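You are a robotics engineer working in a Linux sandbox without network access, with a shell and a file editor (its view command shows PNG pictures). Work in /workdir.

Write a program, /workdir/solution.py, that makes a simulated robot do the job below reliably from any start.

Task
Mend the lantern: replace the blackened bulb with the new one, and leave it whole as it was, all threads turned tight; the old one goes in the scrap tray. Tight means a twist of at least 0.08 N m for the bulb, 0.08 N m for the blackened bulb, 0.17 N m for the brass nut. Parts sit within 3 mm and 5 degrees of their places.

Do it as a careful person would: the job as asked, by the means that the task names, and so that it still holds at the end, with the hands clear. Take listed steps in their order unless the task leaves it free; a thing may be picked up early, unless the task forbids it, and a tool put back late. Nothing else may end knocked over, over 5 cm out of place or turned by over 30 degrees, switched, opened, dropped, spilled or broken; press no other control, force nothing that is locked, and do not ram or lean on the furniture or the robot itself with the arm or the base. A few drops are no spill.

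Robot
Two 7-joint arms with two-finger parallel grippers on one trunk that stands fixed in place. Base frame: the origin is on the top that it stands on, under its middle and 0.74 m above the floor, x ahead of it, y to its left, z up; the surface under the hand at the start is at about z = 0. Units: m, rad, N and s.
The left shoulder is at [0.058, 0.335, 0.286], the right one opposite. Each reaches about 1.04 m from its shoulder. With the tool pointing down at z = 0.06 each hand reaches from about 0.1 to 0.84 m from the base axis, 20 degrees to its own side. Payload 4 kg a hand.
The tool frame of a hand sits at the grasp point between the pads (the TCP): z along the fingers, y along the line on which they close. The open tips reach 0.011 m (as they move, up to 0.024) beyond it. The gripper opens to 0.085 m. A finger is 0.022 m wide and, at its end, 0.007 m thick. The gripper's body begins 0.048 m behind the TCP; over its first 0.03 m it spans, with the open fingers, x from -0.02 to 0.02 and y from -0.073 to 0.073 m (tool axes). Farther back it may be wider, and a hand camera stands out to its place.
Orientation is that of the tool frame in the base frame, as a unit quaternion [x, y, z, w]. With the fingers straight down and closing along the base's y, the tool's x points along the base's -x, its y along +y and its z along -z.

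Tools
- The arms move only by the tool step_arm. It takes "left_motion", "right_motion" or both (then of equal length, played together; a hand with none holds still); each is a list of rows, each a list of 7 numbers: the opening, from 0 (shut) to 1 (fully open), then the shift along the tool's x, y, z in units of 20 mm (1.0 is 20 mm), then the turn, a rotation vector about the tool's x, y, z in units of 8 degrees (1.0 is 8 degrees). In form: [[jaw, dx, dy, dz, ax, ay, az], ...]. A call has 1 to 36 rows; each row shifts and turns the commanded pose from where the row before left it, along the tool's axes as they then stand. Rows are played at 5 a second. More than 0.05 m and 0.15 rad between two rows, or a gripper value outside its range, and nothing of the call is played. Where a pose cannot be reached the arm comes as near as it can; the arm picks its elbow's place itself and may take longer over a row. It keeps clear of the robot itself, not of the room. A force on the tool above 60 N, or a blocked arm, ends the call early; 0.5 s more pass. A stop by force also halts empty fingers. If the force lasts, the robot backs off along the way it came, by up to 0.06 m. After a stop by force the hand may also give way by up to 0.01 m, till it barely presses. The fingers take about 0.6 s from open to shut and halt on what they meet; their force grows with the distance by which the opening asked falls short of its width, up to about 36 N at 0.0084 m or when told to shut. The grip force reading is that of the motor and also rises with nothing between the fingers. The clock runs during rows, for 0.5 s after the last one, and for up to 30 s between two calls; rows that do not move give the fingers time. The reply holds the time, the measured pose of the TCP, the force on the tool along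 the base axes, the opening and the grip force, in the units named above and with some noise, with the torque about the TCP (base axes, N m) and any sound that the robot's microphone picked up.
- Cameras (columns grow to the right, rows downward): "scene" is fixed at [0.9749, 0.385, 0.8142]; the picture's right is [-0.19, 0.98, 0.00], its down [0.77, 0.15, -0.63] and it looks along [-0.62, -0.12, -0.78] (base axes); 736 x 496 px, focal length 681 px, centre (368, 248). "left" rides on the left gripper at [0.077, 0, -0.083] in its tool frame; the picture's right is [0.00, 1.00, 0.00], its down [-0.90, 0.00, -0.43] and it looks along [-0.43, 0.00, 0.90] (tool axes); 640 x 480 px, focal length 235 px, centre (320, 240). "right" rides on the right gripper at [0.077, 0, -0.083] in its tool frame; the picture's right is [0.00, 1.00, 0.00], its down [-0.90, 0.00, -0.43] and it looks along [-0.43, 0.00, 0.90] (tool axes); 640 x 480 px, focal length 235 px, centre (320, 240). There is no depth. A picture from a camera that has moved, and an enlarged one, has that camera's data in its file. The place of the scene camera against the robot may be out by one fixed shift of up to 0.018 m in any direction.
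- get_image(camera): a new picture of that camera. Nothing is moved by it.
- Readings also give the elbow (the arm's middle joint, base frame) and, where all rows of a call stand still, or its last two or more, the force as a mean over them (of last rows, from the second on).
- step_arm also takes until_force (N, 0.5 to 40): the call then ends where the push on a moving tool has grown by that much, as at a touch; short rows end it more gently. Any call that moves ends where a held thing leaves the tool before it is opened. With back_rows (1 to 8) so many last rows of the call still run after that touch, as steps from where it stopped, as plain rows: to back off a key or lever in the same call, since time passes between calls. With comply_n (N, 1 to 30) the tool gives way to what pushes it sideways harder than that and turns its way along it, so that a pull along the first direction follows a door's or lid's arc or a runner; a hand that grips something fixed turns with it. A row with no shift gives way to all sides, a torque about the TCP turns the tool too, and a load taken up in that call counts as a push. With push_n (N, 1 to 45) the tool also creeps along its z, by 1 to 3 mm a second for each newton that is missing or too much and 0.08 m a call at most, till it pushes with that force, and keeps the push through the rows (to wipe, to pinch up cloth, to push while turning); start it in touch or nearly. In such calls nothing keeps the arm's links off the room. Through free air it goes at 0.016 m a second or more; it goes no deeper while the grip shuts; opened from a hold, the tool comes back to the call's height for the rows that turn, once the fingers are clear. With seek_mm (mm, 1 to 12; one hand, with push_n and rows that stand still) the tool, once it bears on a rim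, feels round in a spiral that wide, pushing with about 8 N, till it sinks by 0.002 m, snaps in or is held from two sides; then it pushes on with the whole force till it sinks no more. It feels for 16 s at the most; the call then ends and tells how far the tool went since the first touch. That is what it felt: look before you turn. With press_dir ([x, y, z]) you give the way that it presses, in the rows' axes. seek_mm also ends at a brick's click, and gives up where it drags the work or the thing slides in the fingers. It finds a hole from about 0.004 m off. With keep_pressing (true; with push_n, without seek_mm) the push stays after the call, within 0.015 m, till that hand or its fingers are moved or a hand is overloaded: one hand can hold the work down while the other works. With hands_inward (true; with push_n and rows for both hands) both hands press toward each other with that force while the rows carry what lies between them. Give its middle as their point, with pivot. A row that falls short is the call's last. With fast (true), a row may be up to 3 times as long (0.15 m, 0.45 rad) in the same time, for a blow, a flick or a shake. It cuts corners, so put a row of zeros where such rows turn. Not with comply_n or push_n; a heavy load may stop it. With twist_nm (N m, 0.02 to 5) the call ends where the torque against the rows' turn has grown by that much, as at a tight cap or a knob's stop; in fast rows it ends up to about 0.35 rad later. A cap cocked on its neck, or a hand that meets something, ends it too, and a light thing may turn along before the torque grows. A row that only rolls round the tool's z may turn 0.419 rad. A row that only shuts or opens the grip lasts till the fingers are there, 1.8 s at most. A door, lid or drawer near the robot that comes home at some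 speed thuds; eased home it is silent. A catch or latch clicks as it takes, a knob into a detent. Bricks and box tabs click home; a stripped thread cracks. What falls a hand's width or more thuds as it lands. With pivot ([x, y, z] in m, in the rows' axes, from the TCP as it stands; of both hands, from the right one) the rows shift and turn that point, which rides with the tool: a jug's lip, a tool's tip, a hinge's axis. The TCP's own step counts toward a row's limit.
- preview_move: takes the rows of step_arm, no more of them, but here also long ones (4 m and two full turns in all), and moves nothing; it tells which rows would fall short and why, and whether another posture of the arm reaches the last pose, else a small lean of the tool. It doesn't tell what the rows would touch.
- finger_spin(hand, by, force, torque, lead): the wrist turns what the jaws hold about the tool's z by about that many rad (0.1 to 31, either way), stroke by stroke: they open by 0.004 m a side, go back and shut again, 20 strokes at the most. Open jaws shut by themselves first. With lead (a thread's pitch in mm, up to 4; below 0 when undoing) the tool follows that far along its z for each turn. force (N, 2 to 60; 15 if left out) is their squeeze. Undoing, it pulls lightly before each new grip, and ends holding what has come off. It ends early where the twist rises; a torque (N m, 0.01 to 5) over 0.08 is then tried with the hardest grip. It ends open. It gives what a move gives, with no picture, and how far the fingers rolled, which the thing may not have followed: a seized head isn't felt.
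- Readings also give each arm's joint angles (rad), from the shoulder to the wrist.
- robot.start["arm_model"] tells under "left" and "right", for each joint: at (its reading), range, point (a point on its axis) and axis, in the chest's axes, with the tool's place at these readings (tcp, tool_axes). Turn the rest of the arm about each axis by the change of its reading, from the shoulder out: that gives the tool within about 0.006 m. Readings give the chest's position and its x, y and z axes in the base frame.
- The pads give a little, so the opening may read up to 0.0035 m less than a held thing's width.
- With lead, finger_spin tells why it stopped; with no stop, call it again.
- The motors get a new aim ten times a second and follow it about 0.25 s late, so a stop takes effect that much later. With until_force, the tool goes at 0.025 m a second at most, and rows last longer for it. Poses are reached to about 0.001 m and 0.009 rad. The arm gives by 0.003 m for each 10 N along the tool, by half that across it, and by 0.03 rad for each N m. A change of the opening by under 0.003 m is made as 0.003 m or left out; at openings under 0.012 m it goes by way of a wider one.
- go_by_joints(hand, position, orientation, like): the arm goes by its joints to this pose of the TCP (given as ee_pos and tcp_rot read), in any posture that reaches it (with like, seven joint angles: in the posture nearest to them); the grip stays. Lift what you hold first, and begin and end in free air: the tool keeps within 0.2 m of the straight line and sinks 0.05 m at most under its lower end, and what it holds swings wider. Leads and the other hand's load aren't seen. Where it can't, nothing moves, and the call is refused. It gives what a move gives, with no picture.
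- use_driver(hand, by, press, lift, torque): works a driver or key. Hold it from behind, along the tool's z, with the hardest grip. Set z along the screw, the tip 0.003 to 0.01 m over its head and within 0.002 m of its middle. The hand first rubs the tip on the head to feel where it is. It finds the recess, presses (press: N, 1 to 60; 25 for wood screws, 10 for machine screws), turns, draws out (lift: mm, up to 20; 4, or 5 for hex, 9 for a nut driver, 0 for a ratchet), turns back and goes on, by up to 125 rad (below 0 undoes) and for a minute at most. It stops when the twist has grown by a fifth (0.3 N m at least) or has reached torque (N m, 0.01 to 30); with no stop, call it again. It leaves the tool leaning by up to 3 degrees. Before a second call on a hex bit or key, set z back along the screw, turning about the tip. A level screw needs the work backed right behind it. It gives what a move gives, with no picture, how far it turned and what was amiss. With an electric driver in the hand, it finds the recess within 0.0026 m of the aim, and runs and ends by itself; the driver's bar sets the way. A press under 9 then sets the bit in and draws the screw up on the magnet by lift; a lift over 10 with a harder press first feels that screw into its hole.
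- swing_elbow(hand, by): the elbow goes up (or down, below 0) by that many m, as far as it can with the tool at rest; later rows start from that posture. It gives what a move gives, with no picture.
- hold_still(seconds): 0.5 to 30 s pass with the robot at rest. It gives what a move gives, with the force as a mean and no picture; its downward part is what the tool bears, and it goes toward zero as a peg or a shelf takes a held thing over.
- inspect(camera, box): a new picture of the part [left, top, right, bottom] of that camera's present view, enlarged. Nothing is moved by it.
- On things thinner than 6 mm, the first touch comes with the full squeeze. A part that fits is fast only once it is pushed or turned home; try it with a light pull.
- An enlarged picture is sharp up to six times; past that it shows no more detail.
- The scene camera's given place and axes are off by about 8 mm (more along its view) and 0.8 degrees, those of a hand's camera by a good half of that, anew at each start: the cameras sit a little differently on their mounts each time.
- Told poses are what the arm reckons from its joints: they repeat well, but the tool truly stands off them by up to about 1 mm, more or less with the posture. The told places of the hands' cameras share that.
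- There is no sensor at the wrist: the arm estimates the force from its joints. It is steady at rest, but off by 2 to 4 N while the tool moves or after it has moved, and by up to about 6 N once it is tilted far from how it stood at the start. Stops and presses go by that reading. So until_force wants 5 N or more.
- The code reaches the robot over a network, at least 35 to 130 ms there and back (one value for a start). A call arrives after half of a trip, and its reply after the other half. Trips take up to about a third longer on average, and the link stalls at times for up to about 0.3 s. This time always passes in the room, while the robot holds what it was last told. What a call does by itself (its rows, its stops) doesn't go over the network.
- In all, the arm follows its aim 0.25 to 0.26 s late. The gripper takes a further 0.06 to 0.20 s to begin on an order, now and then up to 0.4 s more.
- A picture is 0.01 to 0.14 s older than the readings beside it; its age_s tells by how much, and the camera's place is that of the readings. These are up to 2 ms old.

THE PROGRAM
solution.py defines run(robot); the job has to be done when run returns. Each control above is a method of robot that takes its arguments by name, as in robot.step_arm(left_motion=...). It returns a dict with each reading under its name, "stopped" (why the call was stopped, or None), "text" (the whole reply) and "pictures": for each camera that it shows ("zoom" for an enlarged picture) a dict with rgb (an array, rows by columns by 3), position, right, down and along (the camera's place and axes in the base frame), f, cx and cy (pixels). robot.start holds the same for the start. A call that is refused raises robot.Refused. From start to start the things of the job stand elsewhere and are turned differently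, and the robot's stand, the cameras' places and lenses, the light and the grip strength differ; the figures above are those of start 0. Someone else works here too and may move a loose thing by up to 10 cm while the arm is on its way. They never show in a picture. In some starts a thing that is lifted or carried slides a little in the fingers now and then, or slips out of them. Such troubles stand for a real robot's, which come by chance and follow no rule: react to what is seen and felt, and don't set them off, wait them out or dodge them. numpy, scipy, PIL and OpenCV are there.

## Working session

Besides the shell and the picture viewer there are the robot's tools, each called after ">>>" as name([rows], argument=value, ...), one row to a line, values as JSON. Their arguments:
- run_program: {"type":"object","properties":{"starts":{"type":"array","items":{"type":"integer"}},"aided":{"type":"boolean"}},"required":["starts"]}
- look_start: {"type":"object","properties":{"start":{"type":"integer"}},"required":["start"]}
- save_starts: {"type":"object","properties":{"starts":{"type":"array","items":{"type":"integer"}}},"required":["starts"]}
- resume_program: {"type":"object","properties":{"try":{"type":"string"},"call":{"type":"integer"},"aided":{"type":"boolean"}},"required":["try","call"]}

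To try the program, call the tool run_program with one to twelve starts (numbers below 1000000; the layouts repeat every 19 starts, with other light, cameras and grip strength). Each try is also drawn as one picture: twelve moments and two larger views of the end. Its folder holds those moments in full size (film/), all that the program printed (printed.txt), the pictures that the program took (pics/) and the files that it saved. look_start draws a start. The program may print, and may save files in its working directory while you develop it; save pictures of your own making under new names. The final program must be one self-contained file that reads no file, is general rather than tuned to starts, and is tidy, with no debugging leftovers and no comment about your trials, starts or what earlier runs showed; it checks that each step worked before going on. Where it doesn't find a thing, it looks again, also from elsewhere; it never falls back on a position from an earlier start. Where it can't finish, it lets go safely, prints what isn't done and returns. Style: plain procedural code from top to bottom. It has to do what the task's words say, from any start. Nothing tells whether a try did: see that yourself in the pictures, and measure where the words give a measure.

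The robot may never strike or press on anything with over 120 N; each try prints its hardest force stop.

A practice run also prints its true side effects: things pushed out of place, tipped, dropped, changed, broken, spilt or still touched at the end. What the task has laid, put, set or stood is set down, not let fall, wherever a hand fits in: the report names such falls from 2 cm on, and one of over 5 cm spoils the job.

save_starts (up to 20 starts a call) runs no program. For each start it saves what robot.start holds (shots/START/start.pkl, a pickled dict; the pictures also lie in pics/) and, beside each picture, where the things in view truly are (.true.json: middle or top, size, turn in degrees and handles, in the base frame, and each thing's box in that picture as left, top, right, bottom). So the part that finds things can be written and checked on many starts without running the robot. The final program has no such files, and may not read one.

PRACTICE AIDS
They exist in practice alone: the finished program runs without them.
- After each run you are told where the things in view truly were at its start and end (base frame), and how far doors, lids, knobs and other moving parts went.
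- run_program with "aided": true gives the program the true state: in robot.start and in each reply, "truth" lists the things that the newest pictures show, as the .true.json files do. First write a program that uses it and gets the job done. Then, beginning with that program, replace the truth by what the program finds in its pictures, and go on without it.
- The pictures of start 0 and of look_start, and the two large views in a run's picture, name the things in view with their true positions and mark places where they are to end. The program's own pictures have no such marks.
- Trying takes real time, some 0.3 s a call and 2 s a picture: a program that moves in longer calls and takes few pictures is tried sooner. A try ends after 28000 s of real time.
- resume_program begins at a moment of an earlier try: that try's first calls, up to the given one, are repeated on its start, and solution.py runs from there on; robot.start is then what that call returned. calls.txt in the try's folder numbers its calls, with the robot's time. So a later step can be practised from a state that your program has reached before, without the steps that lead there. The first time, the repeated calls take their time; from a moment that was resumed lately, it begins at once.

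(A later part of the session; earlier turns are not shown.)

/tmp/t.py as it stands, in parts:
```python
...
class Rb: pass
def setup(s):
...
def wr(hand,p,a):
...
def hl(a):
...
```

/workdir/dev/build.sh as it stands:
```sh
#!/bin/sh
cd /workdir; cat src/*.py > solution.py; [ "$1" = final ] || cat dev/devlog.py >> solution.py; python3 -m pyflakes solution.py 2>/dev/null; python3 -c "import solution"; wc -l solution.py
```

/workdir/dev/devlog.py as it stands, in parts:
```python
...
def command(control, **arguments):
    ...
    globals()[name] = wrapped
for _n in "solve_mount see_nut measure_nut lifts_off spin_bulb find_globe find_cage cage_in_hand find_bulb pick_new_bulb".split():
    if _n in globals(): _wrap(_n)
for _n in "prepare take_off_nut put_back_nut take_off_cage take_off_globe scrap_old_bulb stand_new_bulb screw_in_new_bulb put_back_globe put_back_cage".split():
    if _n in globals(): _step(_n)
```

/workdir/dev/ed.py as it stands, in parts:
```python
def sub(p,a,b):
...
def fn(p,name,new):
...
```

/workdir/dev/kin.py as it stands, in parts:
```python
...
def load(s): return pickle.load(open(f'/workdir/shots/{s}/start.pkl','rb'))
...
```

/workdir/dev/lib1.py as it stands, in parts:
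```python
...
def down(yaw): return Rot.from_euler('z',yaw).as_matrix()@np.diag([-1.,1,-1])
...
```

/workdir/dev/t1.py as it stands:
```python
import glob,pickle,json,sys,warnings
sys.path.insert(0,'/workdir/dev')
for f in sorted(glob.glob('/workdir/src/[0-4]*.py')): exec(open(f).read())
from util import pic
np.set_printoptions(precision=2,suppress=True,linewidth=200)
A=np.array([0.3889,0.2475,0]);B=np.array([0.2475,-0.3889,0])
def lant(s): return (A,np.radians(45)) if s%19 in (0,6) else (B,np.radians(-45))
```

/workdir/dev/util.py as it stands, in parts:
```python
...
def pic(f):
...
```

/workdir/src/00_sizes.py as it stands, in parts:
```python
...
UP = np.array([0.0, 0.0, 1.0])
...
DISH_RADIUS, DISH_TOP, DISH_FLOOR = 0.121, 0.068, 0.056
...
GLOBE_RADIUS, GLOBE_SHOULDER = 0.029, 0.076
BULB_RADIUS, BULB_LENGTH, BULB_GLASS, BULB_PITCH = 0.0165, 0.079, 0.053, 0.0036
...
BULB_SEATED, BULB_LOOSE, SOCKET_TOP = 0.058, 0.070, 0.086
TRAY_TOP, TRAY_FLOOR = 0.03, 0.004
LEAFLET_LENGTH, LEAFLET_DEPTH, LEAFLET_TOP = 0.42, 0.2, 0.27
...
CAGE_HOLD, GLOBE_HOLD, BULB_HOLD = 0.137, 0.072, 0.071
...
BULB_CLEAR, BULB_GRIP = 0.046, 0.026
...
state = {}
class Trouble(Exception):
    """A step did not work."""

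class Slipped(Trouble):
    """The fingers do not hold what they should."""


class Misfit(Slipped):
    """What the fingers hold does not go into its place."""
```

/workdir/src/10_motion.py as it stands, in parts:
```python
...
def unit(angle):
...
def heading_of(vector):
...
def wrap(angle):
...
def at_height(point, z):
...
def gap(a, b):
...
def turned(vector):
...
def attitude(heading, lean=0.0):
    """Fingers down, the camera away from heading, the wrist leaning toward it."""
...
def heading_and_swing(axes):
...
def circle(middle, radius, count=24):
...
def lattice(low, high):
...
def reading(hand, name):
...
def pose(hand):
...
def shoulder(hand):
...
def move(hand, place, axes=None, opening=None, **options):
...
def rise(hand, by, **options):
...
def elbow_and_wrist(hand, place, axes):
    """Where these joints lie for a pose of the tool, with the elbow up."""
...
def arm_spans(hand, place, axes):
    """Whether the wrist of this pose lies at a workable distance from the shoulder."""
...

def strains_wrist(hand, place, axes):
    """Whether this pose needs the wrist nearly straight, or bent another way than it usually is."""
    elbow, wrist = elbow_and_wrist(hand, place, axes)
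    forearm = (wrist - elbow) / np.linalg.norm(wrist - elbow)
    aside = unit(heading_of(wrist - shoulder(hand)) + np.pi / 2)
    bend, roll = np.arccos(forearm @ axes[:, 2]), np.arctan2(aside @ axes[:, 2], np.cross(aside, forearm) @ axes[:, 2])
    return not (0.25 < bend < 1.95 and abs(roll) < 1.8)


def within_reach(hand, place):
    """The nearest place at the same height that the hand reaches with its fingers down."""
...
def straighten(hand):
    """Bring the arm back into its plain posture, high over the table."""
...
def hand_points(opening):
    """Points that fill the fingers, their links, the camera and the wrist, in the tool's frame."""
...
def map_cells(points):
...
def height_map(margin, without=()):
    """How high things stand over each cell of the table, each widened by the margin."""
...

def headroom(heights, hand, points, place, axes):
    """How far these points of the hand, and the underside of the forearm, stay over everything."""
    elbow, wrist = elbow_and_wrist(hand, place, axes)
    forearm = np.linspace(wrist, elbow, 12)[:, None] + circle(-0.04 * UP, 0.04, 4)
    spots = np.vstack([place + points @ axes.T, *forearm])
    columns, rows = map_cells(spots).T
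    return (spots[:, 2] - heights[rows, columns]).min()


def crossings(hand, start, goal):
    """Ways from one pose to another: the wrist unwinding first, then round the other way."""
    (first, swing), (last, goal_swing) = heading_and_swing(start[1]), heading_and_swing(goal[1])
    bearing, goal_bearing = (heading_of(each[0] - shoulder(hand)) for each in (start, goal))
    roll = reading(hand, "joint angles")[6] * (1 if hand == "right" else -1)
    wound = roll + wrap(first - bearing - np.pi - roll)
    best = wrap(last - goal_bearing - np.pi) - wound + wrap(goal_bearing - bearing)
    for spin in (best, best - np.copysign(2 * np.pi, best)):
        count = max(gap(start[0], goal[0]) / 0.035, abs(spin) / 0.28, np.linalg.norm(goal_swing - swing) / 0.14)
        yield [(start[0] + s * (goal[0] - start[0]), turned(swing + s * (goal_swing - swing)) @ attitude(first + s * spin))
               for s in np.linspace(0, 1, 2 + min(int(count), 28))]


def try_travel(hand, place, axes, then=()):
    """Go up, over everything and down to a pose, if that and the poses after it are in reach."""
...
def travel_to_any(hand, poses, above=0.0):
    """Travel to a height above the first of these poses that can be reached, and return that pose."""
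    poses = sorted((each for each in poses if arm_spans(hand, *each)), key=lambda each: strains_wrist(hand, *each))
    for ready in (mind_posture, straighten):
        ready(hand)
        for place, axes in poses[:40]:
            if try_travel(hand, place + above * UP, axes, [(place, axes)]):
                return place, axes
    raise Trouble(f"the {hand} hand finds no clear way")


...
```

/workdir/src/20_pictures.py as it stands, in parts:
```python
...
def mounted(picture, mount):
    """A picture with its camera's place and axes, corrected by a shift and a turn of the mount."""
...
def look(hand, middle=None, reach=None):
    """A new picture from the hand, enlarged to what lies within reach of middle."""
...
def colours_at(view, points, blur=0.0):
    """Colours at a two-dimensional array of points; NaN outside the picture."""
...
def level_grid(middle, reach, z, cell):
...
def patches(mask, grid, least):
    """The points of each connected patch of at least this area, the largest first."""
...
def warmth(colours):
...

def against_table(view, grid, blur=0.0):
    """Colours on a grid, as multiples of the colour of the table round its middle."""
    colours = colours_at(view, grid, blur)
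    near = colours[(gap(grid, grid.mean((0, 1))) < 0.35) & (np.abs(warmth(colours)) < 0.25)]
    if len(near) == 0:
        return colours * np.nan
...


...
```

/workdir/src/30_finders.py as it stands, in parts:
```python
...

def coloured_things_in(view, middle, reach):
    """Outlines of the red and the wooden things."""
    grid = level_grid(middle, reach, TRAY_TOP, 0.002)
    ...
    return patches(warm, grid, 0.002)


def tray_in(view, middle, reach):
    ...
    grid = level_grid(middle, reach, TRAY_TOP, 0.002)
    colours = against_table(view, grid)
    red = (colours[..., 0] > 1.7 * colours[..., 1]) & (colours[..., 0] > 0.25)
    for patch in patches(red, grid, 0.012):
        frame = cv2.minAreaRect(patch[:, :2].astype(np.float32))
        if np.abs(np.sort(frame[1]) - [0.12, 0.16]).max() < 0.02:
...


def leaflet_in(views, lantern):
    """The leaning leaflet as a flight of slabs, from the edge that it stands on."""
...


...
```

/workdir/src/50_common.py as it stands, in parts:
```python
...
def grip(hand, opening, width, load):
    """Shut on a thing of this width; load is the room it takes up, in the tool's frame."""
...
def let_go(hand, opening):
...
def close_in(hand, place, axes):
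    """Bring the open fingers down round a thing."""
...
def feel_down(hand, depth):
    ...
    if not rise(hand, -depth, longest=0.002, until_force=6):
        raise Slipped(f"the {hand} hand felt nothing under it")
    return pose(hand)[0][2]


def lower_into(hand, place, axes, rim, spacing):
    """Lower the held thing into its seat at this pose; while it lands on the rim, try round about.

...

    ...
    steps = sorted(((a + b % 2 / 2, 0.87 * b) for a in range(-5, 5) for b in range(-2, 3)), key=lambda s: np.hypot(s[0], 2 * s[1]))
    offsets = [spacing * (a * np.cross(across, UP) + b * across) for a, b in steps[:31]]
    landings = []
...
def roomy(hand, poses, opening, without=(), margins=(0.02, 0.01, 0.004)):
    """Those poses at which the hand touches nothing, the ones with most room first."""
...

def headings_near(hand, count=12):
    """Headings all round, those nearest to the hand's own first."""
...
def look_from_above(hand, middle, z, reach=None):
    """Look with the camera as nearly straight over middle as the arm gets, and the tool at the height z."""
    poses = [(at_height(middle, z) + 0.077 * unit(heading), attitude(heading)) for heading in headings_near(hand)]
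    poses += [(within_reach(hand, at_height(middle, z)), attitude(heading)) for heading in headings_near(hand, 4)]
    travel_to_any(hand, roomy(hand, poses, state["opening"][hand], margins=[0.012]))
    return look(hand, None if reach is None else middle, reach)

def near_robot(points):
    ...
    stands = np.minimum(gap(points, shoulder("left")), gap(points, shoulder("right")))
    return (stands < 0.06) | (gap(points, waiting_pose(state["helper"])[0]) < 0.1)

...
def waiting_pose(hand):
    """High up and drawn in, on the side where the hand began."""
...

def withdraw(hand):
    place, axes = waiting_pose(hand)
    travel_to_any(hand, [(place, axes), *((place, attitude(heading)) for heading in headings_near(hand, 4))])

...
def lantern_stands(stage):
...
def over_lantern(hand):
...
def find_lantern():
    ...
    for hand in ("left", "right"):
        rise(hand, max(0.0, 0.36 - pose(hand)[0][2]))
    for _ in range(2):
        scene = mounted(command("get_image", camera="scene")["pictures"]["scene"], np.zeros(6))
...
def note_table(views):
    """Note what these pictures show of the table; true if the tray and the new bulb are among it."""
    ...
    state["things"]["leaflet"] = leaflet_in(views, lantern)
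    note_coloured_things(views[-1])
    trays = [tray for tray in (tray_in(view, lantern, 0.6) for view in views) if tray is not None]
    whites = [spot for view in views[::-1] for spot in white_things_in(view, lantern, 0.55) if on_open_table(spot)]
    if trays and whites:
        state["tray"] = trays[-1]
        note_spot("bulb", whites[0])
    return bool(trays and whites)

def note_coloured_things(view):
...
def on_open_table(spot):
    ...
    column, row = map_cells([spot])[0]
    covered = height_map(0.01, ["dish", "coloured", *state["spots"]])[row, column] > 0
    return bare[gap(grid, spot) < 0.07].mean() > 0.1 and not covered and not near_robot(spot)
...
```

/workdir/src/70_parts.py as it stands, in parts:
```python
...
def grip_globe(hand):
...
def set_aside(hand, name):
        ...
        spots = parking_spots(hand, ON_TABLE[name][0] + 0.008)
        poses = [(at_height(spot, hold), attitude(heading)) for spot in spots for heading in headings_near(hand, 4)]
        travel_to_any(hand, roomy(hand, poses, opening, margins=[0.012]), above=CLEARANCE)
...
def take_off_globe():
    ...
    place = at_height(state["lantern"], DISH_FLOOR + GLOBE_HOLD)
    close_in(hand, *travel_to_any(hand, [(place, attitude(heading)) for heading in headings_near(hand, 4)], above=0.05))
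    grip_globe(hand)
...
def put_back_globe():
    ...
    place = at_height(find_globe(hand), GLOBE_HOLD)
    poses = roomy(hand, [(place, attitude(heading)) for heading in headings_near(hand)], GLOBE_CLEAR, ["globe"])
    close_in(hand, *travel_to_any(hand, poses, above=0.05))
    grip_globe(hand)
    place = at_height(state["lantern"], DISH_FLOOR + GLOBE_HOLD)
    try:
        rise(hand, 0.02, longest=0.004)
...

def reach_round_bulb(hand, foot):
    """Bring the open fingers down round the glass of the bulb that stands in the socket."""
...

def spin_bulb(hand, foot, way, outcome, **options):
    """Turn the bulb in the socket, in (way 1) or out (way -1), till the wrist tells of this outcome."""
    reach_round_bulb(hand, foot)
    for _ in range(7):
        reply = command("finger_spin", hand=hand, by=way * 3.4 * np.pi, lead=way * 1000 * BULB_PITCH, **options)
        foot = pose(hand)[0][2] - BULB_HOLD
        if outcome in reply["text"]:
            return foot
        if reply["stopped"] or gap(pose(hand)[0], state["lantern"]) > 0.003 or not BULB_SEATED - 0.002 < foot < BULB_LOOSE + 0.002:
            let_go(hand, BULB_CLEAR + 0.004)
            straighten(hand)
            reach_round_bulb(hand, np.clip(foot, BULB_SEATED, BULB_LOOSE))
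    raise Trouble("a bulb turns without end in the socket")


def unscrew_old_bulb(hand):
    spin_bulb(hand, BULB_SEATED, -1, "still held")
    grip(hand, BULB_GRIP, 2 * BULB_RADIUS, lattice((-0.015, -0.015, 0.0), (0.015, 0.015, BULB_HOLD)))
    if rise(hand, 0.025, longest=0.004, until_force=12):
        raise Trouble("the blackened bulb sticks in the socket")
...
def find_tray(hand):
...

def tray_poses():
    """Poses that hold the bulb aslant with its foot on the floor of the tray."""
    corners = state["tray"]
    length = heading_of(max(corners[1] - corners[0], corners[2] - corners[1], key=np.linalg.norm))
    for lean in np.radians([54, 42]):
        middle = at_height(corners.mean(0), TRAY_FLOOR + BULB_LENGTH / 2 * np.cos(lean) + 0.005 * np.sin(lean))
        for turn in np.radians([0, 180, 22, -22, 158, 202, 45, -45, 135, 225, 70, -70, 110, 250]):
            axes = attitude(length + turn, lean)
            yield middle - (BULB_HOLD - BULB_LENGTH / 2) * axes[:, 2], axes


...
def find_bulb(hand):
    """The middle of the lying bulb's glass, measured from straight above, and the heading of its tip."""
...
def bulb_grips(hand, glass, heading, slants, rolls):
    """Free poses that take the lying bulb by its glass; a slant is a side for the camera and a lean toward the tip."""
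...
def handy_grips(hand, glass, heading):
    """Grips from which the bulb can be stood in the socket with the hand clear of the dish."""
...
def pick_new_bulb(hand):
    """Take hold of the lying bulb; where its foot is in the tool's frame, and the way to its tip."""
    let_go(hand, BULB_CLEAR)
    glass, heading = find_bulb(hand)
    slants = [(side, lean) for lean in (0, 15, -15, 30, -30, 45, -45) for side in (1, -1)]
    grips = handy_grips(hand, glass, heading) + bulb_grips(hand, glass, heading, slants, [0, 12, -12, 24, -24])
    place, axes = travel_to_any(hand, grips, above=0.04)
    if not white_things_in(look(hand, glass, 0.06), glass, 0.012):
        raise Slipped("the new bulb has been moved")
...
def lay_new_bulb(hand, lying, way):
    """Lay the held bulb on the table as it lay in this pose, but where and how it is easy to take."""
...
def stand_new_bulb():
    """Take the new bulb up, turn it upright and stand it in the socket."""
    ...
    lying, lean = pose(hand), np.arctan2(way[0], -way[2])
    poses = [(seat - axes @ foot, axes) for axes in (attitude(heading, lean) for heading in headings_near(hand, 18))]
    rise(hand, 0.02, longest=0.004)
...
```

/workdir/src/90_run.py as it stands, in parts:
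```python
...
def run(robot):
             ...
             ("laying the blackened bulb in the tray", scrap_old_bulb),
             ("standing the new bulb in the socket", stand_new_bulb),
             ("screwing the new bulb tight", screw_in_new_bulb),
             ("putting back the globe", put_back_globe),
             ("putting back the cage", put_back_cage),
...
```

```bash
cd /workdir && cat > /tmp/t3.py <<'EOF'
exec(open('/workdir/dev/t1.py').read())
import os
from util import rect
ims=[]
for d in sorted(glob.glob('runs/021_start*')):
    p=glob.glob(d+'/state_*stand_new*')
    if not p: continue
    st=pickle.load(open(sorted(p)[0],'rb')); h=st['main']; T=st['tray']; c=T.mean(0)
    fs=[f[:-5] for f in sorted(glob.glob(d+f'/pics/*_{h}.json')) if gap(np.array(json.load(open(f))['position']),c)<0.03 and abs(json.load(open(f))['position'][2]-0.283)<0.01]
    for f in fs[:2]:
        v=mounted(pic(f),st['mount'][h])
        s=np.linspace(0.1,0.9,60); grid=T[0]+s[:,None,None]*(T[1]-T[0])+s[None,:,None]*(T[3]-T[0]); grid[...,2]=0.02
        col=colours_at(v,grid); other=col[...,0]<1.4*col[...,1]
        print(f[5:],'%.2f'%other.mean(),end=' | ')
        ims.append(cv2.resize(np.nan_to_num(colours_at(v,level_grid(c,0.11,0.02,0.001))).astype('u1'),(180,180)))
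    print()
while len(ims)%8: ims.append(ims[0]*0)
cv2.imwrite('/tmp/b.png',np.vstack([np.hstack(ims[i:i+8]) for i in range(0,len(ims),8)])[...,::-1])
EOF
python3 /tmp/t3.py
```

```text
021_start1/pics/273_right 0.00 | 021_start1/pics/284_right 0.14 | 
021_start10/pics/288_right 0.00 | 021_start10/pics/299_right 0.13 | 
021_start13/pics/275_right 0.00 | 021_start13/pics/286_right 0.14 | 
021_start14/pics/273_right 0.00 | 021_start14/pics/283_right 0.14 | 
021_start15/pics/265_right 0.00 | 021_start15/pics/274_right 0.14 | 
021_start18/pics/284_right 0.00 | 021_start18/pics/293_right 0.13 | 
021_start4/pics/270_right 0.00 | 021_start4/pics/280_right 0.14 | 
021_start5/pics/278_right 0.00 | 021_start5/pics/288_right 0.14 | 
021_start6/pics/243_left 0.00 | 021_start6/pics/255_left 0.13 | 
021_start7/pics/288_right 0.00 | 021_start7/pics/299_right 0.14 | 
021_start8/pics/288_right 0.00 | 021_start8/pics/299_right 0.13 | 
```

View /tmp/b.png

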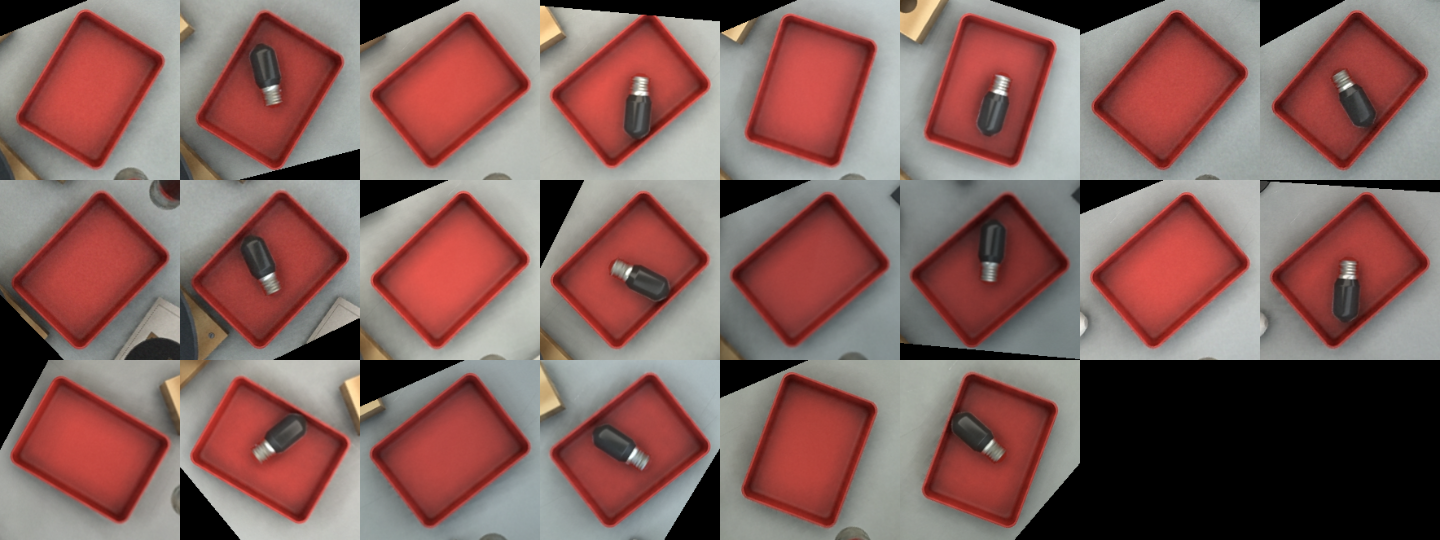

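```bash
cd /workdir && python3 - <<'EOF'
import sys; sys.path.insert(0,'dev'); from ed import *
sub('00_sizes.py','''class Slipped(Trouble):''','''class NoWay(Trouble):
    """The hand gets to none of the poses that would do."""


class Slipped(Trouble):''')
fn('10_motion.py','strains_wrist','''def strain(hand, place, axes):
    """Over 1 where this pose needs the arm folded or stretched far, or the wrist nearly straight, bent or twisted far."""
    elbow, wrist = elbow_and_wrist(hand, place, axes)
    span, aside = np.linalg.norm(wrist - shoulder(hand)), unit(heading_of(wrist - shoulder(hand)) + np.pi / 2)
    forearm = (wrist - elbow) / np.linalg.norm(wrist - elbow)
    hinge = np.cross(forearm, axes[:, 2]) / np.linalg.norm(np.cross(forearm, axes[:, 2]))
    bend, roll, twist = np.arccos(np.clip([forearm @ axes[:, 2], hinge @ aside, -hinge @ axes[:, 1]], -1, 1))
    return max(span / 0.69, 0.26 / span, abs(bend - 1.1) / 0.85, roll / 1.8, twist / 1.8)


def easy_headings(hand, place, count):
    """Headings all round, those that twist the wrist least at this place first."""
    turns = sorted((wrap(2 * np.pi * i / count) for i in range(count)), key=abs)
    return [heading_of(shoulder(hand) - place) + turn for turn in turns]


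def upright_poses(hand, place, count=4):
    return [(place, attitude(heading)) for heading in easy_headings(hand, place, count)]
''')
fn('10_motion.py','headroom','''def headroom(heights, hand, points, place, axes):
    """How far these points of the hand stay over everything, and the forearm too, wherever the elbow swings."""
    elbow, wrist = elbow_and_wrist(hand, place, axes)
    out = (wrist - shoulder(hand)) / np.linalg.norm(wrist - shoulder(hand))
    forearms = np.vstack([np.linspace(wrist, wrist + turned(swing * out) @ (elbow - wrist), 12) for swing in (-0.8, 0.0, 0.8)])
    spots = np.vstack([place + points @ axes.T, *(forearms[:, None] + circle(-0.055 * UP, 0.06, 6))])
    columns, rows = map_cells(spots).T
    return (spots[:, 2] - heights[rows, columns]).min()
''')
fn('10_motion.py','crossings','''def crossings(hand, start, goal):
    """Ways from one pose to another, in an arc about the shoulder: the wrist unwinding first, then round the other way."""
    (first, swing), (last, goal_swing) = heading_and_swing(start[1]), heading_and_swing(goal[1])
    (bearing, goal_bearing), ranges = zip(*((heading_of(p - shoulder(hand)), gap(p, shoulder(hand))) for p, _ in (start, goal)))
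    sweep = wrap(goal_bearing - bearing)
    roll = reading(hand, "joint angles")[6] * (1 if hand == "right" else -1)
    best = wrap(last - goal_bearing - np.pi) - roll - wrap(first - bearing - np.pi - roll) + sweep
    for spin in (best, best - np.copysign(2 * np.pi, best)):
        count = max(gap(start[0], goal[0]) / 0.035, abs(spin) / 0.28, np.linalg.norm(goal_swing - swing) / 0.14)
        yield [(at_height(shoulder(hand) + np.interp(s, (0, 1), ranges) * unit(bearing + s * sweep), np.interp(s, (0, 1), (start[0][2], goal[0][2]))),
                turned(swing + s * (goal_swing - swing)) @ attitude(first + s * spin))
               for s in np.linspace(0, 1, 2 + min(int(count), 28))]
''')
sub('10_motion.py','key=lambda each: strains_wrist(hand, *each))','key=lambda each: max(1.0, strain(hand, *each)))')
sub('10_motion.py','''    for ready in (mind_posture, straighten):
''','''    for ready in (mind_posture, straighten) if poses else ():
''')
sub('10_motion.py','raise Trouble(f"the {hand} hand finds no clear way")','raise NoWay(f"the {hand} hand finds no clear way")')

sub('50_common.py','raise Slipped(f"the {hand} hand felt nothing under it")','raise Misfit(f"the {hand} hand felt nothing under it")')
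sub('50_common.py','steps[:31]','steps[:13]')
fn('50_common.py','headings_near','')
sub('50_common.py','''attitude(heading)) for heading in headings_near(hand)]
    poses += [(within_reach(hand, at_height(middle, z)), attitude(heading)) for heading in headings_near(hand, 4)]
    travel_to_any(hand, roomy(hand, poses, state["opening"][hand], margins=[0.012]))
''','''attitude(heading)) for heading in easy_headings(hand, middle, 12)]
    try:
        travel_to_any(hand, roomy(hand, poses, state["opening"][hand], margins=[0.012]))
    except NoWay:
        travel_to_any(hand, roomy(hand, upright_poses(hand, within_reach(hand, at_height(middle, z))), state["opening"][hand]))
''')
fn('50_common.py','waiting_pose','''def waiting_place(hand):
    """High up and drawn in, on the side where the hand began."""
    bearing = heading_of(state["robot"].start[f"{hand}_ee_pos"] - shoulder(hand))
    return at_height(shoulder(hand) + 0.32 * unit(bearing), 0.38)
''')
fn('50_common.py','withdraw','''def withdraw(hand):
    travel_to_any(hand, upright_poses(hand, waiting_place(hand)))
''')
sub('50_common.py','waiting_pose(state["helper"])[0]','waiting_place(state["helper"])')
sub('50_common.py','''        rise(hand, max(0.0, 0.36 - pose(hand)[0][2]))
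''','''        try_travel(hand, within_reach(hand, at_height(pose(hand)[0], 0.36)), pose(hand)[1])
''')
import re
p='/workdir/src/70_parts.py'; s=open(p).read()
s=s.replace('poses = [(at_height(spot, hold), attitude(heading)) for spot in spots for heading in headings_near(hand, 4)]','poses = [each for spot in spots for each in upright_poses(hand, at_height(spot, hold))]')
s=s.replace('[(place, attitude(heading)) for heading in headings_near(hand, 4)]','upright_poses(hand, place)')
s=s.replace('[(place, attitude(heading)) for heading in headings_near(hand)]','upright_poses(hand, place, 12)')
s=s.replace('headings_near(hand, 18)','easy_headings(hand, seat, 18)')
open(p,'w').write(s)
EOF
grep -n "headings_near\|strains_wrist\|waiting_pose" src/*.py; cat dev/ed.py; cat /tmp/t.py | head -40
```

```text
src/70_parts.py:283:            if any(not strains_wrist(hand, *each) for each in handy_grips(hand, at_height(spot, BULB_RADIUS), heading)):
def sub(p,a,b):
    p='/workdir/src/'+p; s=open(p).read(); assert s.count(a)==1,(p,a[:60],s.count(a)); open(p,'w').write(s.replace(a,b))
def fn(p,name,new):
    import re
    p='/workdir/src/'+p; s=open(p).read()
    m=re.search(r'^def %s\(.*?(?=^(def |# -----)|\Z)'%name,s,re.S|re.M); assert m,name
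    new=new.strip('\n'); open(p,'w').write(s[:m.start()]+(new+'\n\n\n' if new else '')+s[m.end():])
import sys; sys.path.insert(0,'/workdir/dev')
exec(open('/workdir/dev/t1.py').read())
for f in sorted(glob.glob('/workdir/src/[5-7]*.py')): exec(open(f).read())
class Rb: pass
def setup(s):
    st=pickle.load(open(f'/workdir/shots/{s}/start.pkl','rb')); r=Rb(); r.start=st
    state.update(robot=r,now=dict(st),things={},spots={})
    L,al=lant(s); state['lantern']=L; state['outward']=al
    T={}
    for c in ('scene','left','right'):
        for t in json.load(open(f'/workdir/shots/{s}/pics/000_{c}.true.json'))['things']:
            if 'centre' in t: T[t['name']]=t
    lf=T['leaflet']; c=np.array(lf['centre']); c[2]=0; along=unit(np.radians(lf['yaw'])); back=np.cross(UP,along)
    if back@(c-L)<0: back=-back
    a=c-0.0965*back-0.22*along; b=a+0.44*along
    state['things']['leaflet']=[([e+d*back for e in (a,b) for d in (k*0.02,0.22)],(k+1)*0.027) for k in range(10)]
    state["things"]["dish"] = [(circle(L, DISH_RADIUS + 0.001), DISH_TOP),(circle(L, 0.088), NUT_TOP)]
    def box(t,h): 
        c=np.array(t['centre']); u=unit(np.radians(t['yaw'])); v=np.cross(UP,u); sx,sy=t['size'][:2]
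        return np.array([at_height(c+i*sx/2*u+j*sy/2*v,h) for i,j in ((1,1),(1,-1),(-1,-1),(-1,1))])
    state['tray']=box(T['scrap tray'],0.03)
    state['things']['coloured']=[(state['tray'],0.03)]+([(box(T['bulb block'],0.03),0.03)] if 'bulb block' in T else [])
    return ('left' if s%19 in (0,6) else 'right'),T
def wr(hand,p,a):
    e,w=elbow_and_wrist(hand,p,a); f=(w-e)/np.linalg.norm(w-e); s=unit(heading_of(w-shoulder(hand))+np.pi/2)
    return "d%.2f b%.0f r%.0f"%(np.linalg.norm(w-shoulder(hand)),np.degrees(np.arccos(f@a[:,2])),np.degrees(np.arctan2(s@a[:,2],np.cross(s,f)@a[:,2])))
def hl(a):
    h,sw=heading_and_swing(a); return "y%.0f l%.0f"%(np.degrees(wrap(h)),np.degrees(np.linalg.norm(sw)))
if __name__=='__main__':
  for s in range(19):
    hand,T=setup(s)
    ok=[(p,a) for p,a in roomy(tray_poses(),BULB_CLEAR,[hand,'coloured']) if arm_spans(hand,p,a)]
    b=T['bulb']; hd=np.radians(b['yaw']+90); 
    out=[]
    for hd_ in (hd,hd+np.pi):
        g=np.array(b['centre'])+0.013*unit(hd_); g[2]=BULB_RADIUS
        gr=[(p,a) for p,a in roomy(bulb_grips(g,hd_),BULB_CLEAR,[hand]) if arm_spans(hand,p,a)]
        out.append("%d %s %s"%(len(gr),hl(gr[0][1]),wr(hand,*gr[0])) if gr else "NONE")
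    print(s,'tray',len(ok),hl(ok[0][1]) if ok else '',wr(hand,*ok[0]) if ok else '','| bulb',out)
  for s in (0,6,2,5,9):
```

```bash
cd /workdir && python3 - <<'EOF'
import sys; sys.path.insert(0,'dev'); from ed import *
P='70_parts.py'
fn(P,'reach_round_bulb','''def grip_bulb_in_socket(hand, foot):
    """Take the bulb that stands in the socket by its glass."""
    let_go(hand, BULB_CLEAR + 0.004)
    close_in(hand, *travel_to_any(hand, upright_poses(hand, at_height(state["lantern"], foot + BULB_HOLD)), above=0.04))
    grip_upright_bulb(hand)


def grip_upright_bulb(hand):
    grip(hand, BULB_GRIP, 2 * BULB_RADIUS, lattice((-0.015, -0.015, 0.0), (0.015, 0.015, BULB_HOLD)))
''')
fn(P,'spin_bulb','''def spin_bulb(hand, foot, way, outcome, **options):
    """Turn the bulb in the socket, in (way 1) or out (way -1), till the wrist tells of this outcome."""
    grip_bulb_in_socket(hand, foot)
    for _ in range(7):
        reply = command("finger_spin", hand=hand, by=way * 3.4 * np.pi, lead=way * 1000 * BULB_PITCH, **options)
        foot = pose(hand)[0][2] - BULB_HOLD
        if outcome in reply["text"]:
            return foot
        if reply["stopped"] or gap(pose(hand)[0], state["lantern"]) > 0.003 or not BULB_SEATED - 0.002 < foot < BULB_LOOSE + 0.002:
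            let_go(hand, BULB_CLEAR + 0.004)
            straighten(hand)
            grip_bulb_in_socket(hand, np.clip(foot, BULB_SEATED, BULB_LOOSE))
    raise Trouble("a bulb turns without end in the socket")
''')
sub(P,'''"still held")
    grip(hand, BULB_GRIP, 2 * BULB_RADIUS, lattice((-0.015, -0.015, 0.0), (0.015, 0.015, BULB_HOLD)))
''','''"still held")
    grip_upright_bulb(hand)
''')
fn(P,'tray_poses','''def tray_poses():
    """Poses that hold the bulb aslant with its foot on the floor of the tray, and leave it room to lie down."""
    corners = state["tray"]
    length = heading_of(max(corners[1] - corners[0], corners[2] - corners[1], key=np.linalg.norm))
    for lean in np.radians([54, 42]):
        for heading in length + np.radians([0, 180, 22, -22, 158, 202, 45, -45, 135, 225, 70, -70, 110, 250]):
            axes = attitude(heading, lean)
            foot = at_height(corners.mean(0) - 0.04 * unit(heading), TRAY_FLOOR + 0.005 * np.sin(lean))
            yield foot - BULB_HOLD * axes[:, 2], axes
''')
fn(P,'scrap_old_bulb','''def lay_in_tray(hand):
    find_tray(hand)
    place, _ = travel_to_any(hand, roomy(hand, tray_poses(), BULB_CLEAR, ["coloured", "tray"]), above=0.03)
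    move(hand, place, longest=0.003, until_force=6)
    let_go(hand, BULB_CLEAR)
    rise(hand, 0.06)


def scrap_old_bulb():
    hand = state["main"]
    unscrew_old_bulb(hand)
    try:
        lay_in_tray(hand)
    except Slipped:
        let_go(hand, BULB_CLEAR)
        if over_lantern(hand):
            lantern_stands("bulb")
            raise
    if not holds_bulb(find_tray(hand), state["tray"]):
        raise Trouble("the blackened bulb is not in the tray")
''')
sub('30_finders.py','def leaflet_in(','''def holds_bulb(view, tray):
    """Whether something as large as a bulb hides the red floor of the tray with these corners."""
    steps = np.linspace(0.1, 0.9, 60)[:, None]
    colours = colours_at(view, tray[0] + steps[:, None] * (tray[1] - tray[0]) + steps * (tray[3] - tray[0]))
    return np.mean(colours[..., 0] < 1.4 * colours[..., 1]) > 0.05


def leaflet_in(''')
sub(P,'''    grips = handy_grips(hand, glass, heading) + bulb_grips(hand, glass, heading, slants, [0, 12, -12, 24, -24])
    place, axes = travel_to_any(hand, grips, above=0.04)
''','''    try:
        place, axes = travel_to_any(hand, handy_grips(hand, glass, heading), above=0.04)
    except NoWay:
        slants = [(side, lean) for lean in (0, 15, -15, 30, -30, 45, -45) for side in (1, -1)]
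        place, axes = travel_to_any(hand, bulb_grips(hand, glass, heading, slants, [0, 12, -12, 24, -24]), above=0.04)
''')
sub(P,'''    glass, heading = find_bulb(hand)
    slants = [(side, lean) for lean in (0, 15, -15, 30, -30, 45, -45) for side in (1, -1)]
''','''    glass, heading = find_bulb(hand)
''')
sub(P,'''            if any(not strains_wrist(hand, *each) for each in handy_grips(hand, at_height(spot, BULB_RADIUS), heading)):
''','''            if any(strain(hand, *each) < 1 for each in handy_grips(hand, at_height(spot, BULB_RADIUS), heading)):
''')
fn(P,'stand_new_bulb','''def stand_new_bulb(hand):
    """Take the new bulb up, turn it upright and stand it in the socket."""
    seat = at_height(state["lantern"], BULB_LOOSE)
    foot, way = pick_new_bulb(hand)
    lying, width, lean = pose(hand), reading(hand, "gripper_width"), np.arctan2(way[0], -way[2])
    poses = [(seat - axes @ foot, axes) for axes in (attitude(heading, lean) for heading in easy_headings(hand, seat, 18))]
    try:
        rise(hand, 0.02, longest=0.004)
        if abs(lean) > np.radians(65):
            raise Misfit("the new bulb has to be laid where it is easier to take")
        place, axes = travel_to_any(hand, roomy(hand, poses, BULB_CLEAR, ["lantern"]), above=0.045)
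        if reading(hand, "gripper_width") < width - 0.001:
            raise Misfit("the new bulb has slid in the fingers")
        lower_into(hand, place, axes, SOCKET_TOP - BULB_LOOSE, 0.002)
    except Misfit:
        lay_new_bulb(hand, lying, way)
        raise
    except Slipped:
        if not over_lantern(hand):
            raise
    let_go(hand, BULB_CLEAR)
    rise(hand, 0.07)
    lantern_stands("bulb")
''')
fn(P,'screw_in_new_bulb','''def fit_new_bulb():
    hand = state["main"]
    stand_new_bulb(hand)
    try:
        foot = spin_bulb(hand, BULB_LOOSE, 1, "torque asked for", torque=0.25)
    except Slipped:
        lantern_stands("socket")
        raise
    let_go(hand, BULB_CLEAR + 0.004)
    rise(hand, 0.05)
    if foot > BULB_SEATED + 0.005:
        raise Trouble("the new bulb jams above its seat")
''')
sub('90_run.py','''             ("standing the new bulb in the socket", stand_new_bulb),
             ("screwing the new bulb tight", screw_in_new_bulb),
''','''             ("screwing the new bulb tight", fit_new_bulb),
''')
sub(P,'''    close_in(hand, *travel_to_any(hand, poses, above=0.05))
    grip_globe(hand)
    place = at_height(state["lantern"], DISH_FLOOR + GLOBE_HOLD)
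''','''    place, axes = travel_to_any(hand, poses, above=0.05)
    look(hand, at_height(place, GLOBE_SHOULDER), 0.06)
    close_in(hand, place, axes)
    grip_globe(hand)
    place = at_height(state["lantern"], DISH_FLOOR + GLOBE_HOLD)
''')
s=open('dev/devlog.py').read().replace('stand_new_bulb screw_in_new_bulb','fit_new_bulb'); open('dev/devlog.py','w').write(s)
EOF
dev/build.sh
cat > /tmp/t4.py <<'EOF'
exec(open('/tmp/t.py').read().split("if __name__")[0])
import time
for s in range(19):
    hand,T=setup(s)
    t=time.time()
    ok=sorted([(p,a) for p,a in roomy(hand,tray_poses(),BULB_CLEAR,['coloured']) if arm_spans(hand,p,a)],key=lambda e:max(1,strain(hand,*e)))
    b=T['bulb']; hd=np.radians(b['yaw']+90); out=[]
    for hd_ in (hd,hd+np.pi):
        g=np.array(b['centre'])+0.013*unit(hd_); g[2]=BULB_RADIUS
        gr=sorted(handy_grips(hand,g,hd_),key=lambda e:max(1,strain(hand,*e)))
        out.append("%d %s %s s%.2f"%(len(gr),hl(gr[0][1]),wr(hand,*gr[0]),strain(hand,*gr[0])) if gr else "NONE")
    print(s,'tray',len(ok),*((hl(ok[0][1]),wr(hand,*ok[0]),'s%.2f'%strain(hand,*ok[0])) if ok else ()),'| bulb',out,'%.1fs'%(time.time()-t))
for s in (0,6,2,5,9):
    hand,T=setup(s); lantern_stands('socket'); seat=at_height(state['lantern'],BULB_LOOSE)
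    for foot,way in (([-0.0429,0,0.0398],[0.8657,0,-0.5]),([0.0406,0,0.0466],[-0.82,0,-0.572]),([0.036,0,0.052],[-0.707,0,-0.707])):
        lean=np.arctan2(way[0],-way[2]); poses=[(seat-a@foot,a) for a in (attitude(h,lean) for h in easy_headings(hand,seat,18))]
        ok=sorted([e for e in roomy(hand,poses,BULB_CLEAR,['lantern']) if arm_spans(hand,*e)],key=lambda e:max(1,strain(hand,*e)))
        print(s,len(ok),[(hl(e[1]),wr(hand,*e),'%.2f'%strain(hand,*e)) for e in ok[:2]])
EOF
python3 /tmp/t4.py
```

```text
1580 solution.py
0 tray 15 y-81 l42 d0.54 b60 r49 s1.30 | bulb ['6 y-83 l30 d0.47 b49 r-38 s0.68', 'NONE'] 0.1s
1 tray 22 y51 l42 d0.51 b68 r-35 s1.45 | bulb ['7 y-157 l30 d0.56 b63 r-28 s0.81', '7 y23 l30 d0.47 b43 r47 s0.68'] 0.1s
2 tray 21 y-113 l42 d0.59 b75 r36 s1.35 | bulb ['NONE', '7 y71 l30 d0.45 b52 r30 s0.66'] 0.1s
3 tray 23 y-122 l42 d0.52 b61 r48 s1.35 | bulb ['7 y136 l30 d0.61 b81 r-4 s0.88', '6 y-47 l31 d0.29 b29 r130 s1.26'] 0.1s
4 tray 21 y-110 l42 d0.51 b65 r40 s1.42 | bulb ['7 y-96 l30 d0.42 b31 r-67 s0.65', '7 y84 l30 d0.62 b77 r19 s0.89'] 0.1s
5 tray 20 y69 l42 d0.54 b64 r-45 s1.33 | bulb ['7 y179 l30 d0.52 b67 r-9 s0.76', 'NONE'] 0.1s
6 tray 20 y-80 l42 d0.50 b60 r47 s1.39 | bulb ['NONE', 'NONE'] 0.1s
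7 tray 20 y-108 l42 d0.58 b74 r37 s1.35 | bulb ['2 y-19 l31 d0.26 b31 r88 s0.98', '7 y164 l30 d0.46 b57 r-16 s0.66'] 0.1s
8 tray 19 y-114 l42 d0.50 b59 r48 s1.38 | bulb ['NONE', '7 y152 l30 d0.50 b64 r-8 s0.72'] 0.1s
9 tray 20 y-135 l42 d0.49 b54 r56 s1.35 | bulb ['NONE', '7 y53 l30 d0.39 b45 r29 s0.67'] 0.1s
10 tray 24 y70 l42 d0.53 b61 r-47 s1.34 | bulb ['2 y-153 l31 d0.41 b49 r-29 s0.63', '7 y24 l30 d0.34 b37 r49 s0.76'] 0.1s
11 tray 21 y-114 l42 d0.49 b62 r42 s1.43 | bulb ['7 y-160 l30 d0.63 b75 r-25 s0.91', '7 y20 l30 d0.50 b43 r47 s0.73'] 0.1s
12 tray 23 y-100 l42 d0.54 b71 r35 s1.43 | bulb ['7 y176 l30 d0.45 b55 r-20 s0.66', '5 y-7 l31 d0.31 b33 r68 s0.85'] 0.1s
13 tray 25 y-117 l42 d0.50 b62 r43 s1.41 | bulb ['NONE', '3 y73 l31 d0.43 b49 r34 s0.62'] 0.1s
14 tray 21 y-119 l42 d0.52 b60 r49 s1.34 | bulb ['NONE', '7 y-169 l30 d0.51 b64 r-16 s0.74'] 0.1s
15 tray 16 y64 l42 d0.48 b63 r-40 s1.46 | bulb ['7 y91 l30 d0.44 b56 r11 s0.64', 'NONE'] 0.1s
16 tray 19 y-124 l42 d0.53 b60 r49 s1.33 | bulb ['7 y146 l30 d0.54 b70 r-9 s0.79', '2 y-37 l31 d0.27 b31 r112 s1.09'] 0.1s
17 tray 16 y-114 l42 d0.51 b59 r48 s1.37 | bulb ['6 y166 l31 d0.49 b64 r-6 s0.70', 'NONE'] 0.1s
18 tray 22 y-114 l42 d0.49 b63 r42 s1.43 | bulb ['7 y166 l30 d0.63 b82 r-14 s0.91', '3 y-14 l30 d0.37 b24 r95 s0.92'] 0.1s
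0 13 [('y66 l60', 'd0.48 b82 r-38', '1.55'), ('y-94 l60', 'd0.48 b82 r38', '1.55')]
0 13 [('y166 l55', 'd0.61 b107 r-0', '0.90'), ('y146 l55', 'd0.60 b105 r9', '0.87')]
0 13 [('y166 l45', 'd0.57 b96 r-0', '0.83'), ('y146 l45', 'd0.57 b94 r8', '0.82')]
6 13 [('y66 l60', 'd0.48 b82 r-38', '1.55'), ('y-94 l60', 'd0.48 b82 r38', '1.55')]
6 13 [('y166 l55', 'd0.61 b107 r-0', '0.90'), ('y146 l55', 'd0.60 b105 r9', '0.87')]
6 13 [('y166 l45', 'd0.57 b96 r-0', '0.83'), ('y146 l45', 'd0.57 b94 r8', '0.82')]
2 9 [('y-77 l60', 'd0.42 b79 r21', '1.66'), ('y-97 l60', 'd0.37 b72 r28', '1.67')]
2 10 [('y163 l55', 'd0.47 b86 r0', '0.68'), ('y143 l55', 'd0.46 b85 r7', '0.67')]
2 11 [('y163 l45', 'd0.43 b77 r-0', '0.63'), ('y143 l45', 'd0.43 b76 r7', '0.62')]
5 10 [('y-77 l60', 'd0.42 b79 r21', '1.66'), ('y-97 l60', 'd0.37 b72 r28', '1.67')]
5 10 [('y163 l55', 'd0.47 b86 r0', '0.68'), ('y143 l55', 'd0.46 b85 r7', '0.67')]
5 11 [('y163 l45', 'd0.43 b77 r0', '0.63'), ('y143 l45', 'd0.43 b76 r7', '0.62')]
9 10 [('y-78 l60', 'd0.42 b79 r21', '1.66'), ('y-98 l60', 'd0.37 b72 r28', '1.67')]
9 10 [('y162 l55', 'd0.47 b86 r-0', '0.68'), ('y142 l55', 'd0.46 b85 r7', '0.67')]
9 11 [('y162 l45', 'd0.43 b77 r-0', '0.63'), ('y142 l45', 'd0.43 b76 r7', '0.62')]
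```

```bash
cd /workdir && python3 - <<'EOF'
import sys; sys.path.insert(0,'dev'); from ed import *
P='70_parts.py'
fn(P,'tray_poses','''def tray_poses():
    """Poses that hold the bulb aslant with its foot on the floor of the tray, and leave it room to lie down."""
    corners = state["tray"]
    length = heading_of(max(corners[1] - corners[0], corners[2] - corners[1], key=np.linalg.norm))
    for lean in np.radians([54, 46]):
        for heading in length + np.radians([0, 180, 22, -22, 158, 202, 45, -45, 135, 225, 70, -70, 110, 250]):
            foot = at_height(corners.mean(0) - 0.04 * unit(heading), TRAY_FLOOR + 0.005 * np.sin(lean))
            for axes in (attitude(heading, lean), attitude(heading + np.pi, -lean)):
                yield foot - BULB_HOLD * axes[:, 2], axes
''')
sub(P,'roomy(hand, tray_poses(), BULB_CLEAR, ["coloured", "tray"])','roomy(hand, tray_poses(), BULB_CLEAR)')
sub(P,'''            state["tray"] = tray
            state["things"]["tray"] = [(tray, TRAY_TOP)]
''','''            note_tray(tray)
''')
P='50_common.py'
sub(P,'''    note_coloured_things(views[-1])
''','''    state["things"]["wood"] = [(patch, BLOCK_TOP) for view in views for patch in wooden_things_in(view, lantern, 0.55)]
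''')
sub(P,'''        state["tray"] = trays[-1]
''','''        note_tray(trays[-1])
''')
fn(P,'note_coloured_things','''def note_tray(corners):
    state["tray"] = corners
    state["things"]["tray"] = [(corners[[i - 1, i]], TRAY_TOP) for i in range(4)]
''')
sub(P,'["dish", "coloured", *state["spots"]]','["dish", "wood", "tray", *state["spots"]]')
P='30_finders.py'
fn(P,'coloured_things_in','''def wooden_things_in(view, middle, reach):
    grid = level_grid(middle, reach, BLOCK_TOP, 0.002)
    colours = against_table(view, grid)
    wood = (warmth(colours) > 0.3) & ~is_red(colours) & (gap(grid, view["place"]) < 0.45)
    return patches(cv2.morphologyEx(wood.astype(np.uint8), cv2.MORPH_OPEN, np.ones((5, 5))), grid, 0.002)
''')
sub(P,'''    colours = against_table(view, grid)
    red = (colours[..., 0] > 1.7 * colours[..., 1]) & (colours[..., 0] > 0.25)
    for patch in patches(red, grid, 0.012):
''','''    for patch in patches(is_red(against_table(view, grid)), grid, 0.012):
''')
sub(P,'''    return np.mean(colours[..., 0] < 1.4 * colours[..., 1]) > 0.05''','''    return np.mean(colours[..., 0] < 1.4 * colours[..., 1]) > 0.05''')
sub('20_pictures.py','def against_table(','''def is_red(colours):
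    return (colours[..., 0] > 1.7 * colours[..., 1]) & (colours[..., 0] > 0.25)


def against_table(''')
sub('00_sizes.py','TRAY_TOP, TRAY_FLOOR = 0.03, 0.004','TRAY_TOP, TRAY_FLOOR, BLOCK_TOP = 0.03, 0.004, 0.03')
EOF
dev/build.sh; grep -h -A12 '"bulb block"' shots/1/pics/000_scene.true.json | tr -d ' \n' | cut -c1-200; echo
cat > /tmp/t5.py <<'EOF'
exec(open('/tmp/t.py').read().split("if __name__")[0])
ims=[]
for d in sorted(glob.glob('runs/021_start*')):
    p=glob.glob(d+'/state_*scrap*')
    if not p: continue
    st=pickle.load(open(sorted(p)[0],'rb')); h=st['main']; r=Rb(); r.start=st.pop('start'); state.clear(); state.update(st,robot=r,now=dict(r.start))
    fs=[f[:-5] for f in sorted(glob.glob(d+f'/pics/0[1-4]*_{h}.json'))][1:]
    views=[mounted(pic(f),st['mount'][h]) for f in fs]
    del state['things']['coloured']
    ok=note_table(views); lantern_stands('socket')
    ok=sorted([(p,a) for p,a in roomy(h,tray_poses(),BULB_CLEAR) if arm_spans(h,p,a)],key=lambda e:max(1,strain(h,*e)))
    print(d,len(fs),len(state['things']['wood']),len(ok),[(hl(e[1]),'under' if e[1][2,0]<0 else 'over',wr(h,*e),'%.2f'%strain(h,*e)) for e in ok[:2]])
    H=height_map(0.004); c=map_cells([state['lantern']+0.15*unit(state['outward'])])[0]
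    im=cv2.applyColorMap((np.sqrt(H[c[1]-120:c[1]+120,c[0]-120:c[0]+120]/0.27)*255).astype('u1'),cv2.COLORMAP_JET)
    p,a=ok[0]
    for q in map_cells(p+hand_points(BULB_CLEAR)@a.T)[::5]-c+120:
        if (q>=0).all() and (q<240).all(): im[q[1],q[0]]=255
    ims.append(cv2.resize(im[::-1],(360,360),interpolation=0))
while len(ims)%4: ims.append(ims[0]*0)
cv2.imwrite('/tmp/b.png',np.vstack([np.hstack(ims[i:i+4]) for i in range(0,len(ims),4)]))
EOF
python3 /tmp/t5.py
```

```text
1582 solution.py
{"time_s":0.0,"things":[{"name":"glassglobe","centre":[0.247,-0.389,0.103],"size":[0.058,0.058,0.094],"yaw":-45.0,"tilt":0,"foot_top_z":[0.056,0.15],"box":[328,212,359,263]},{"name":"wirecage","centre

runs/021_start1 2 4 29 [('y-169 l54', 'under', 'd0.66 b105 r-19', '0.95'), ('y-81 l46', 'under', 'd0.34 b46 r-84', '0.82')]
runs/021_start10 2 5 31 [('y-85 l54', 'under', 'd0.43 b55 r-80', '0.78'), ('y-85 l46', 'under', 'd0.43 b47 r-76', '0.74')]
runs/021_start13 2 4 34 [('y-72 l54', 'under', 'd0.33 b54 r-99', '0.96'), ('y-72 l46', 'under', 'd0.34 b45 r-97', '0.94')]
runs/021_start14 2 4 22 [('y-71 l46', 'under', 'd0.41 b45 r-83', '0.81'), ('y-119 l46', 'under', 'd0.59 b78 r-38', '0.86')]
runs/021_start15 2 4 16 [('y64 l46', 'under', 'd0.45 b60 r49', '0.65'), ('y-68 l46', 'under', 'd0.30 b46 r-97', '0.94')]
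runs/021_start18 2 5 25 [('y-179 l46', 'under', 'd0.65 b101 r-13', '0.94'), ('y-89 l46', 'under', 'd0.39 b49 r-71', '0.69')]
runs/021_start4 2 4 19 [('y95 l46', 'under', 'd0.60 b85 r28', '0.86'), ('y70 l46', 'under', 'd0.52 b69 r41', '0.75')]
runs/021_start5 3 5 22 [('y-151 l46', 'under', 'd0.68 b100 r-27', '0.98'), ('y94 l46', 'under', 'd0.67 b97 r29', '0.97')]
runs/021_start6 2 4 26 [('y100 l54', 'under', 'd0.53 b71 r51', '0.76'), ('y165 l46', 'under', 'd0.69 b108 r15', '1.00')]
runs/021_start7 2 4 25 [('y32 l46', 'under', 'd0.44 b48 r74', '0.72'), ('y-83 l46', 'under', 'd0.43 b48 r-75', '0.73')]
runs/021_start8 3 5 21 [('y41 l54', 'under', 'd0.41 b55 r80', '0.78'), ('y41 l46', 'under', 'd0.40 b47 r77', '0.75')]
```

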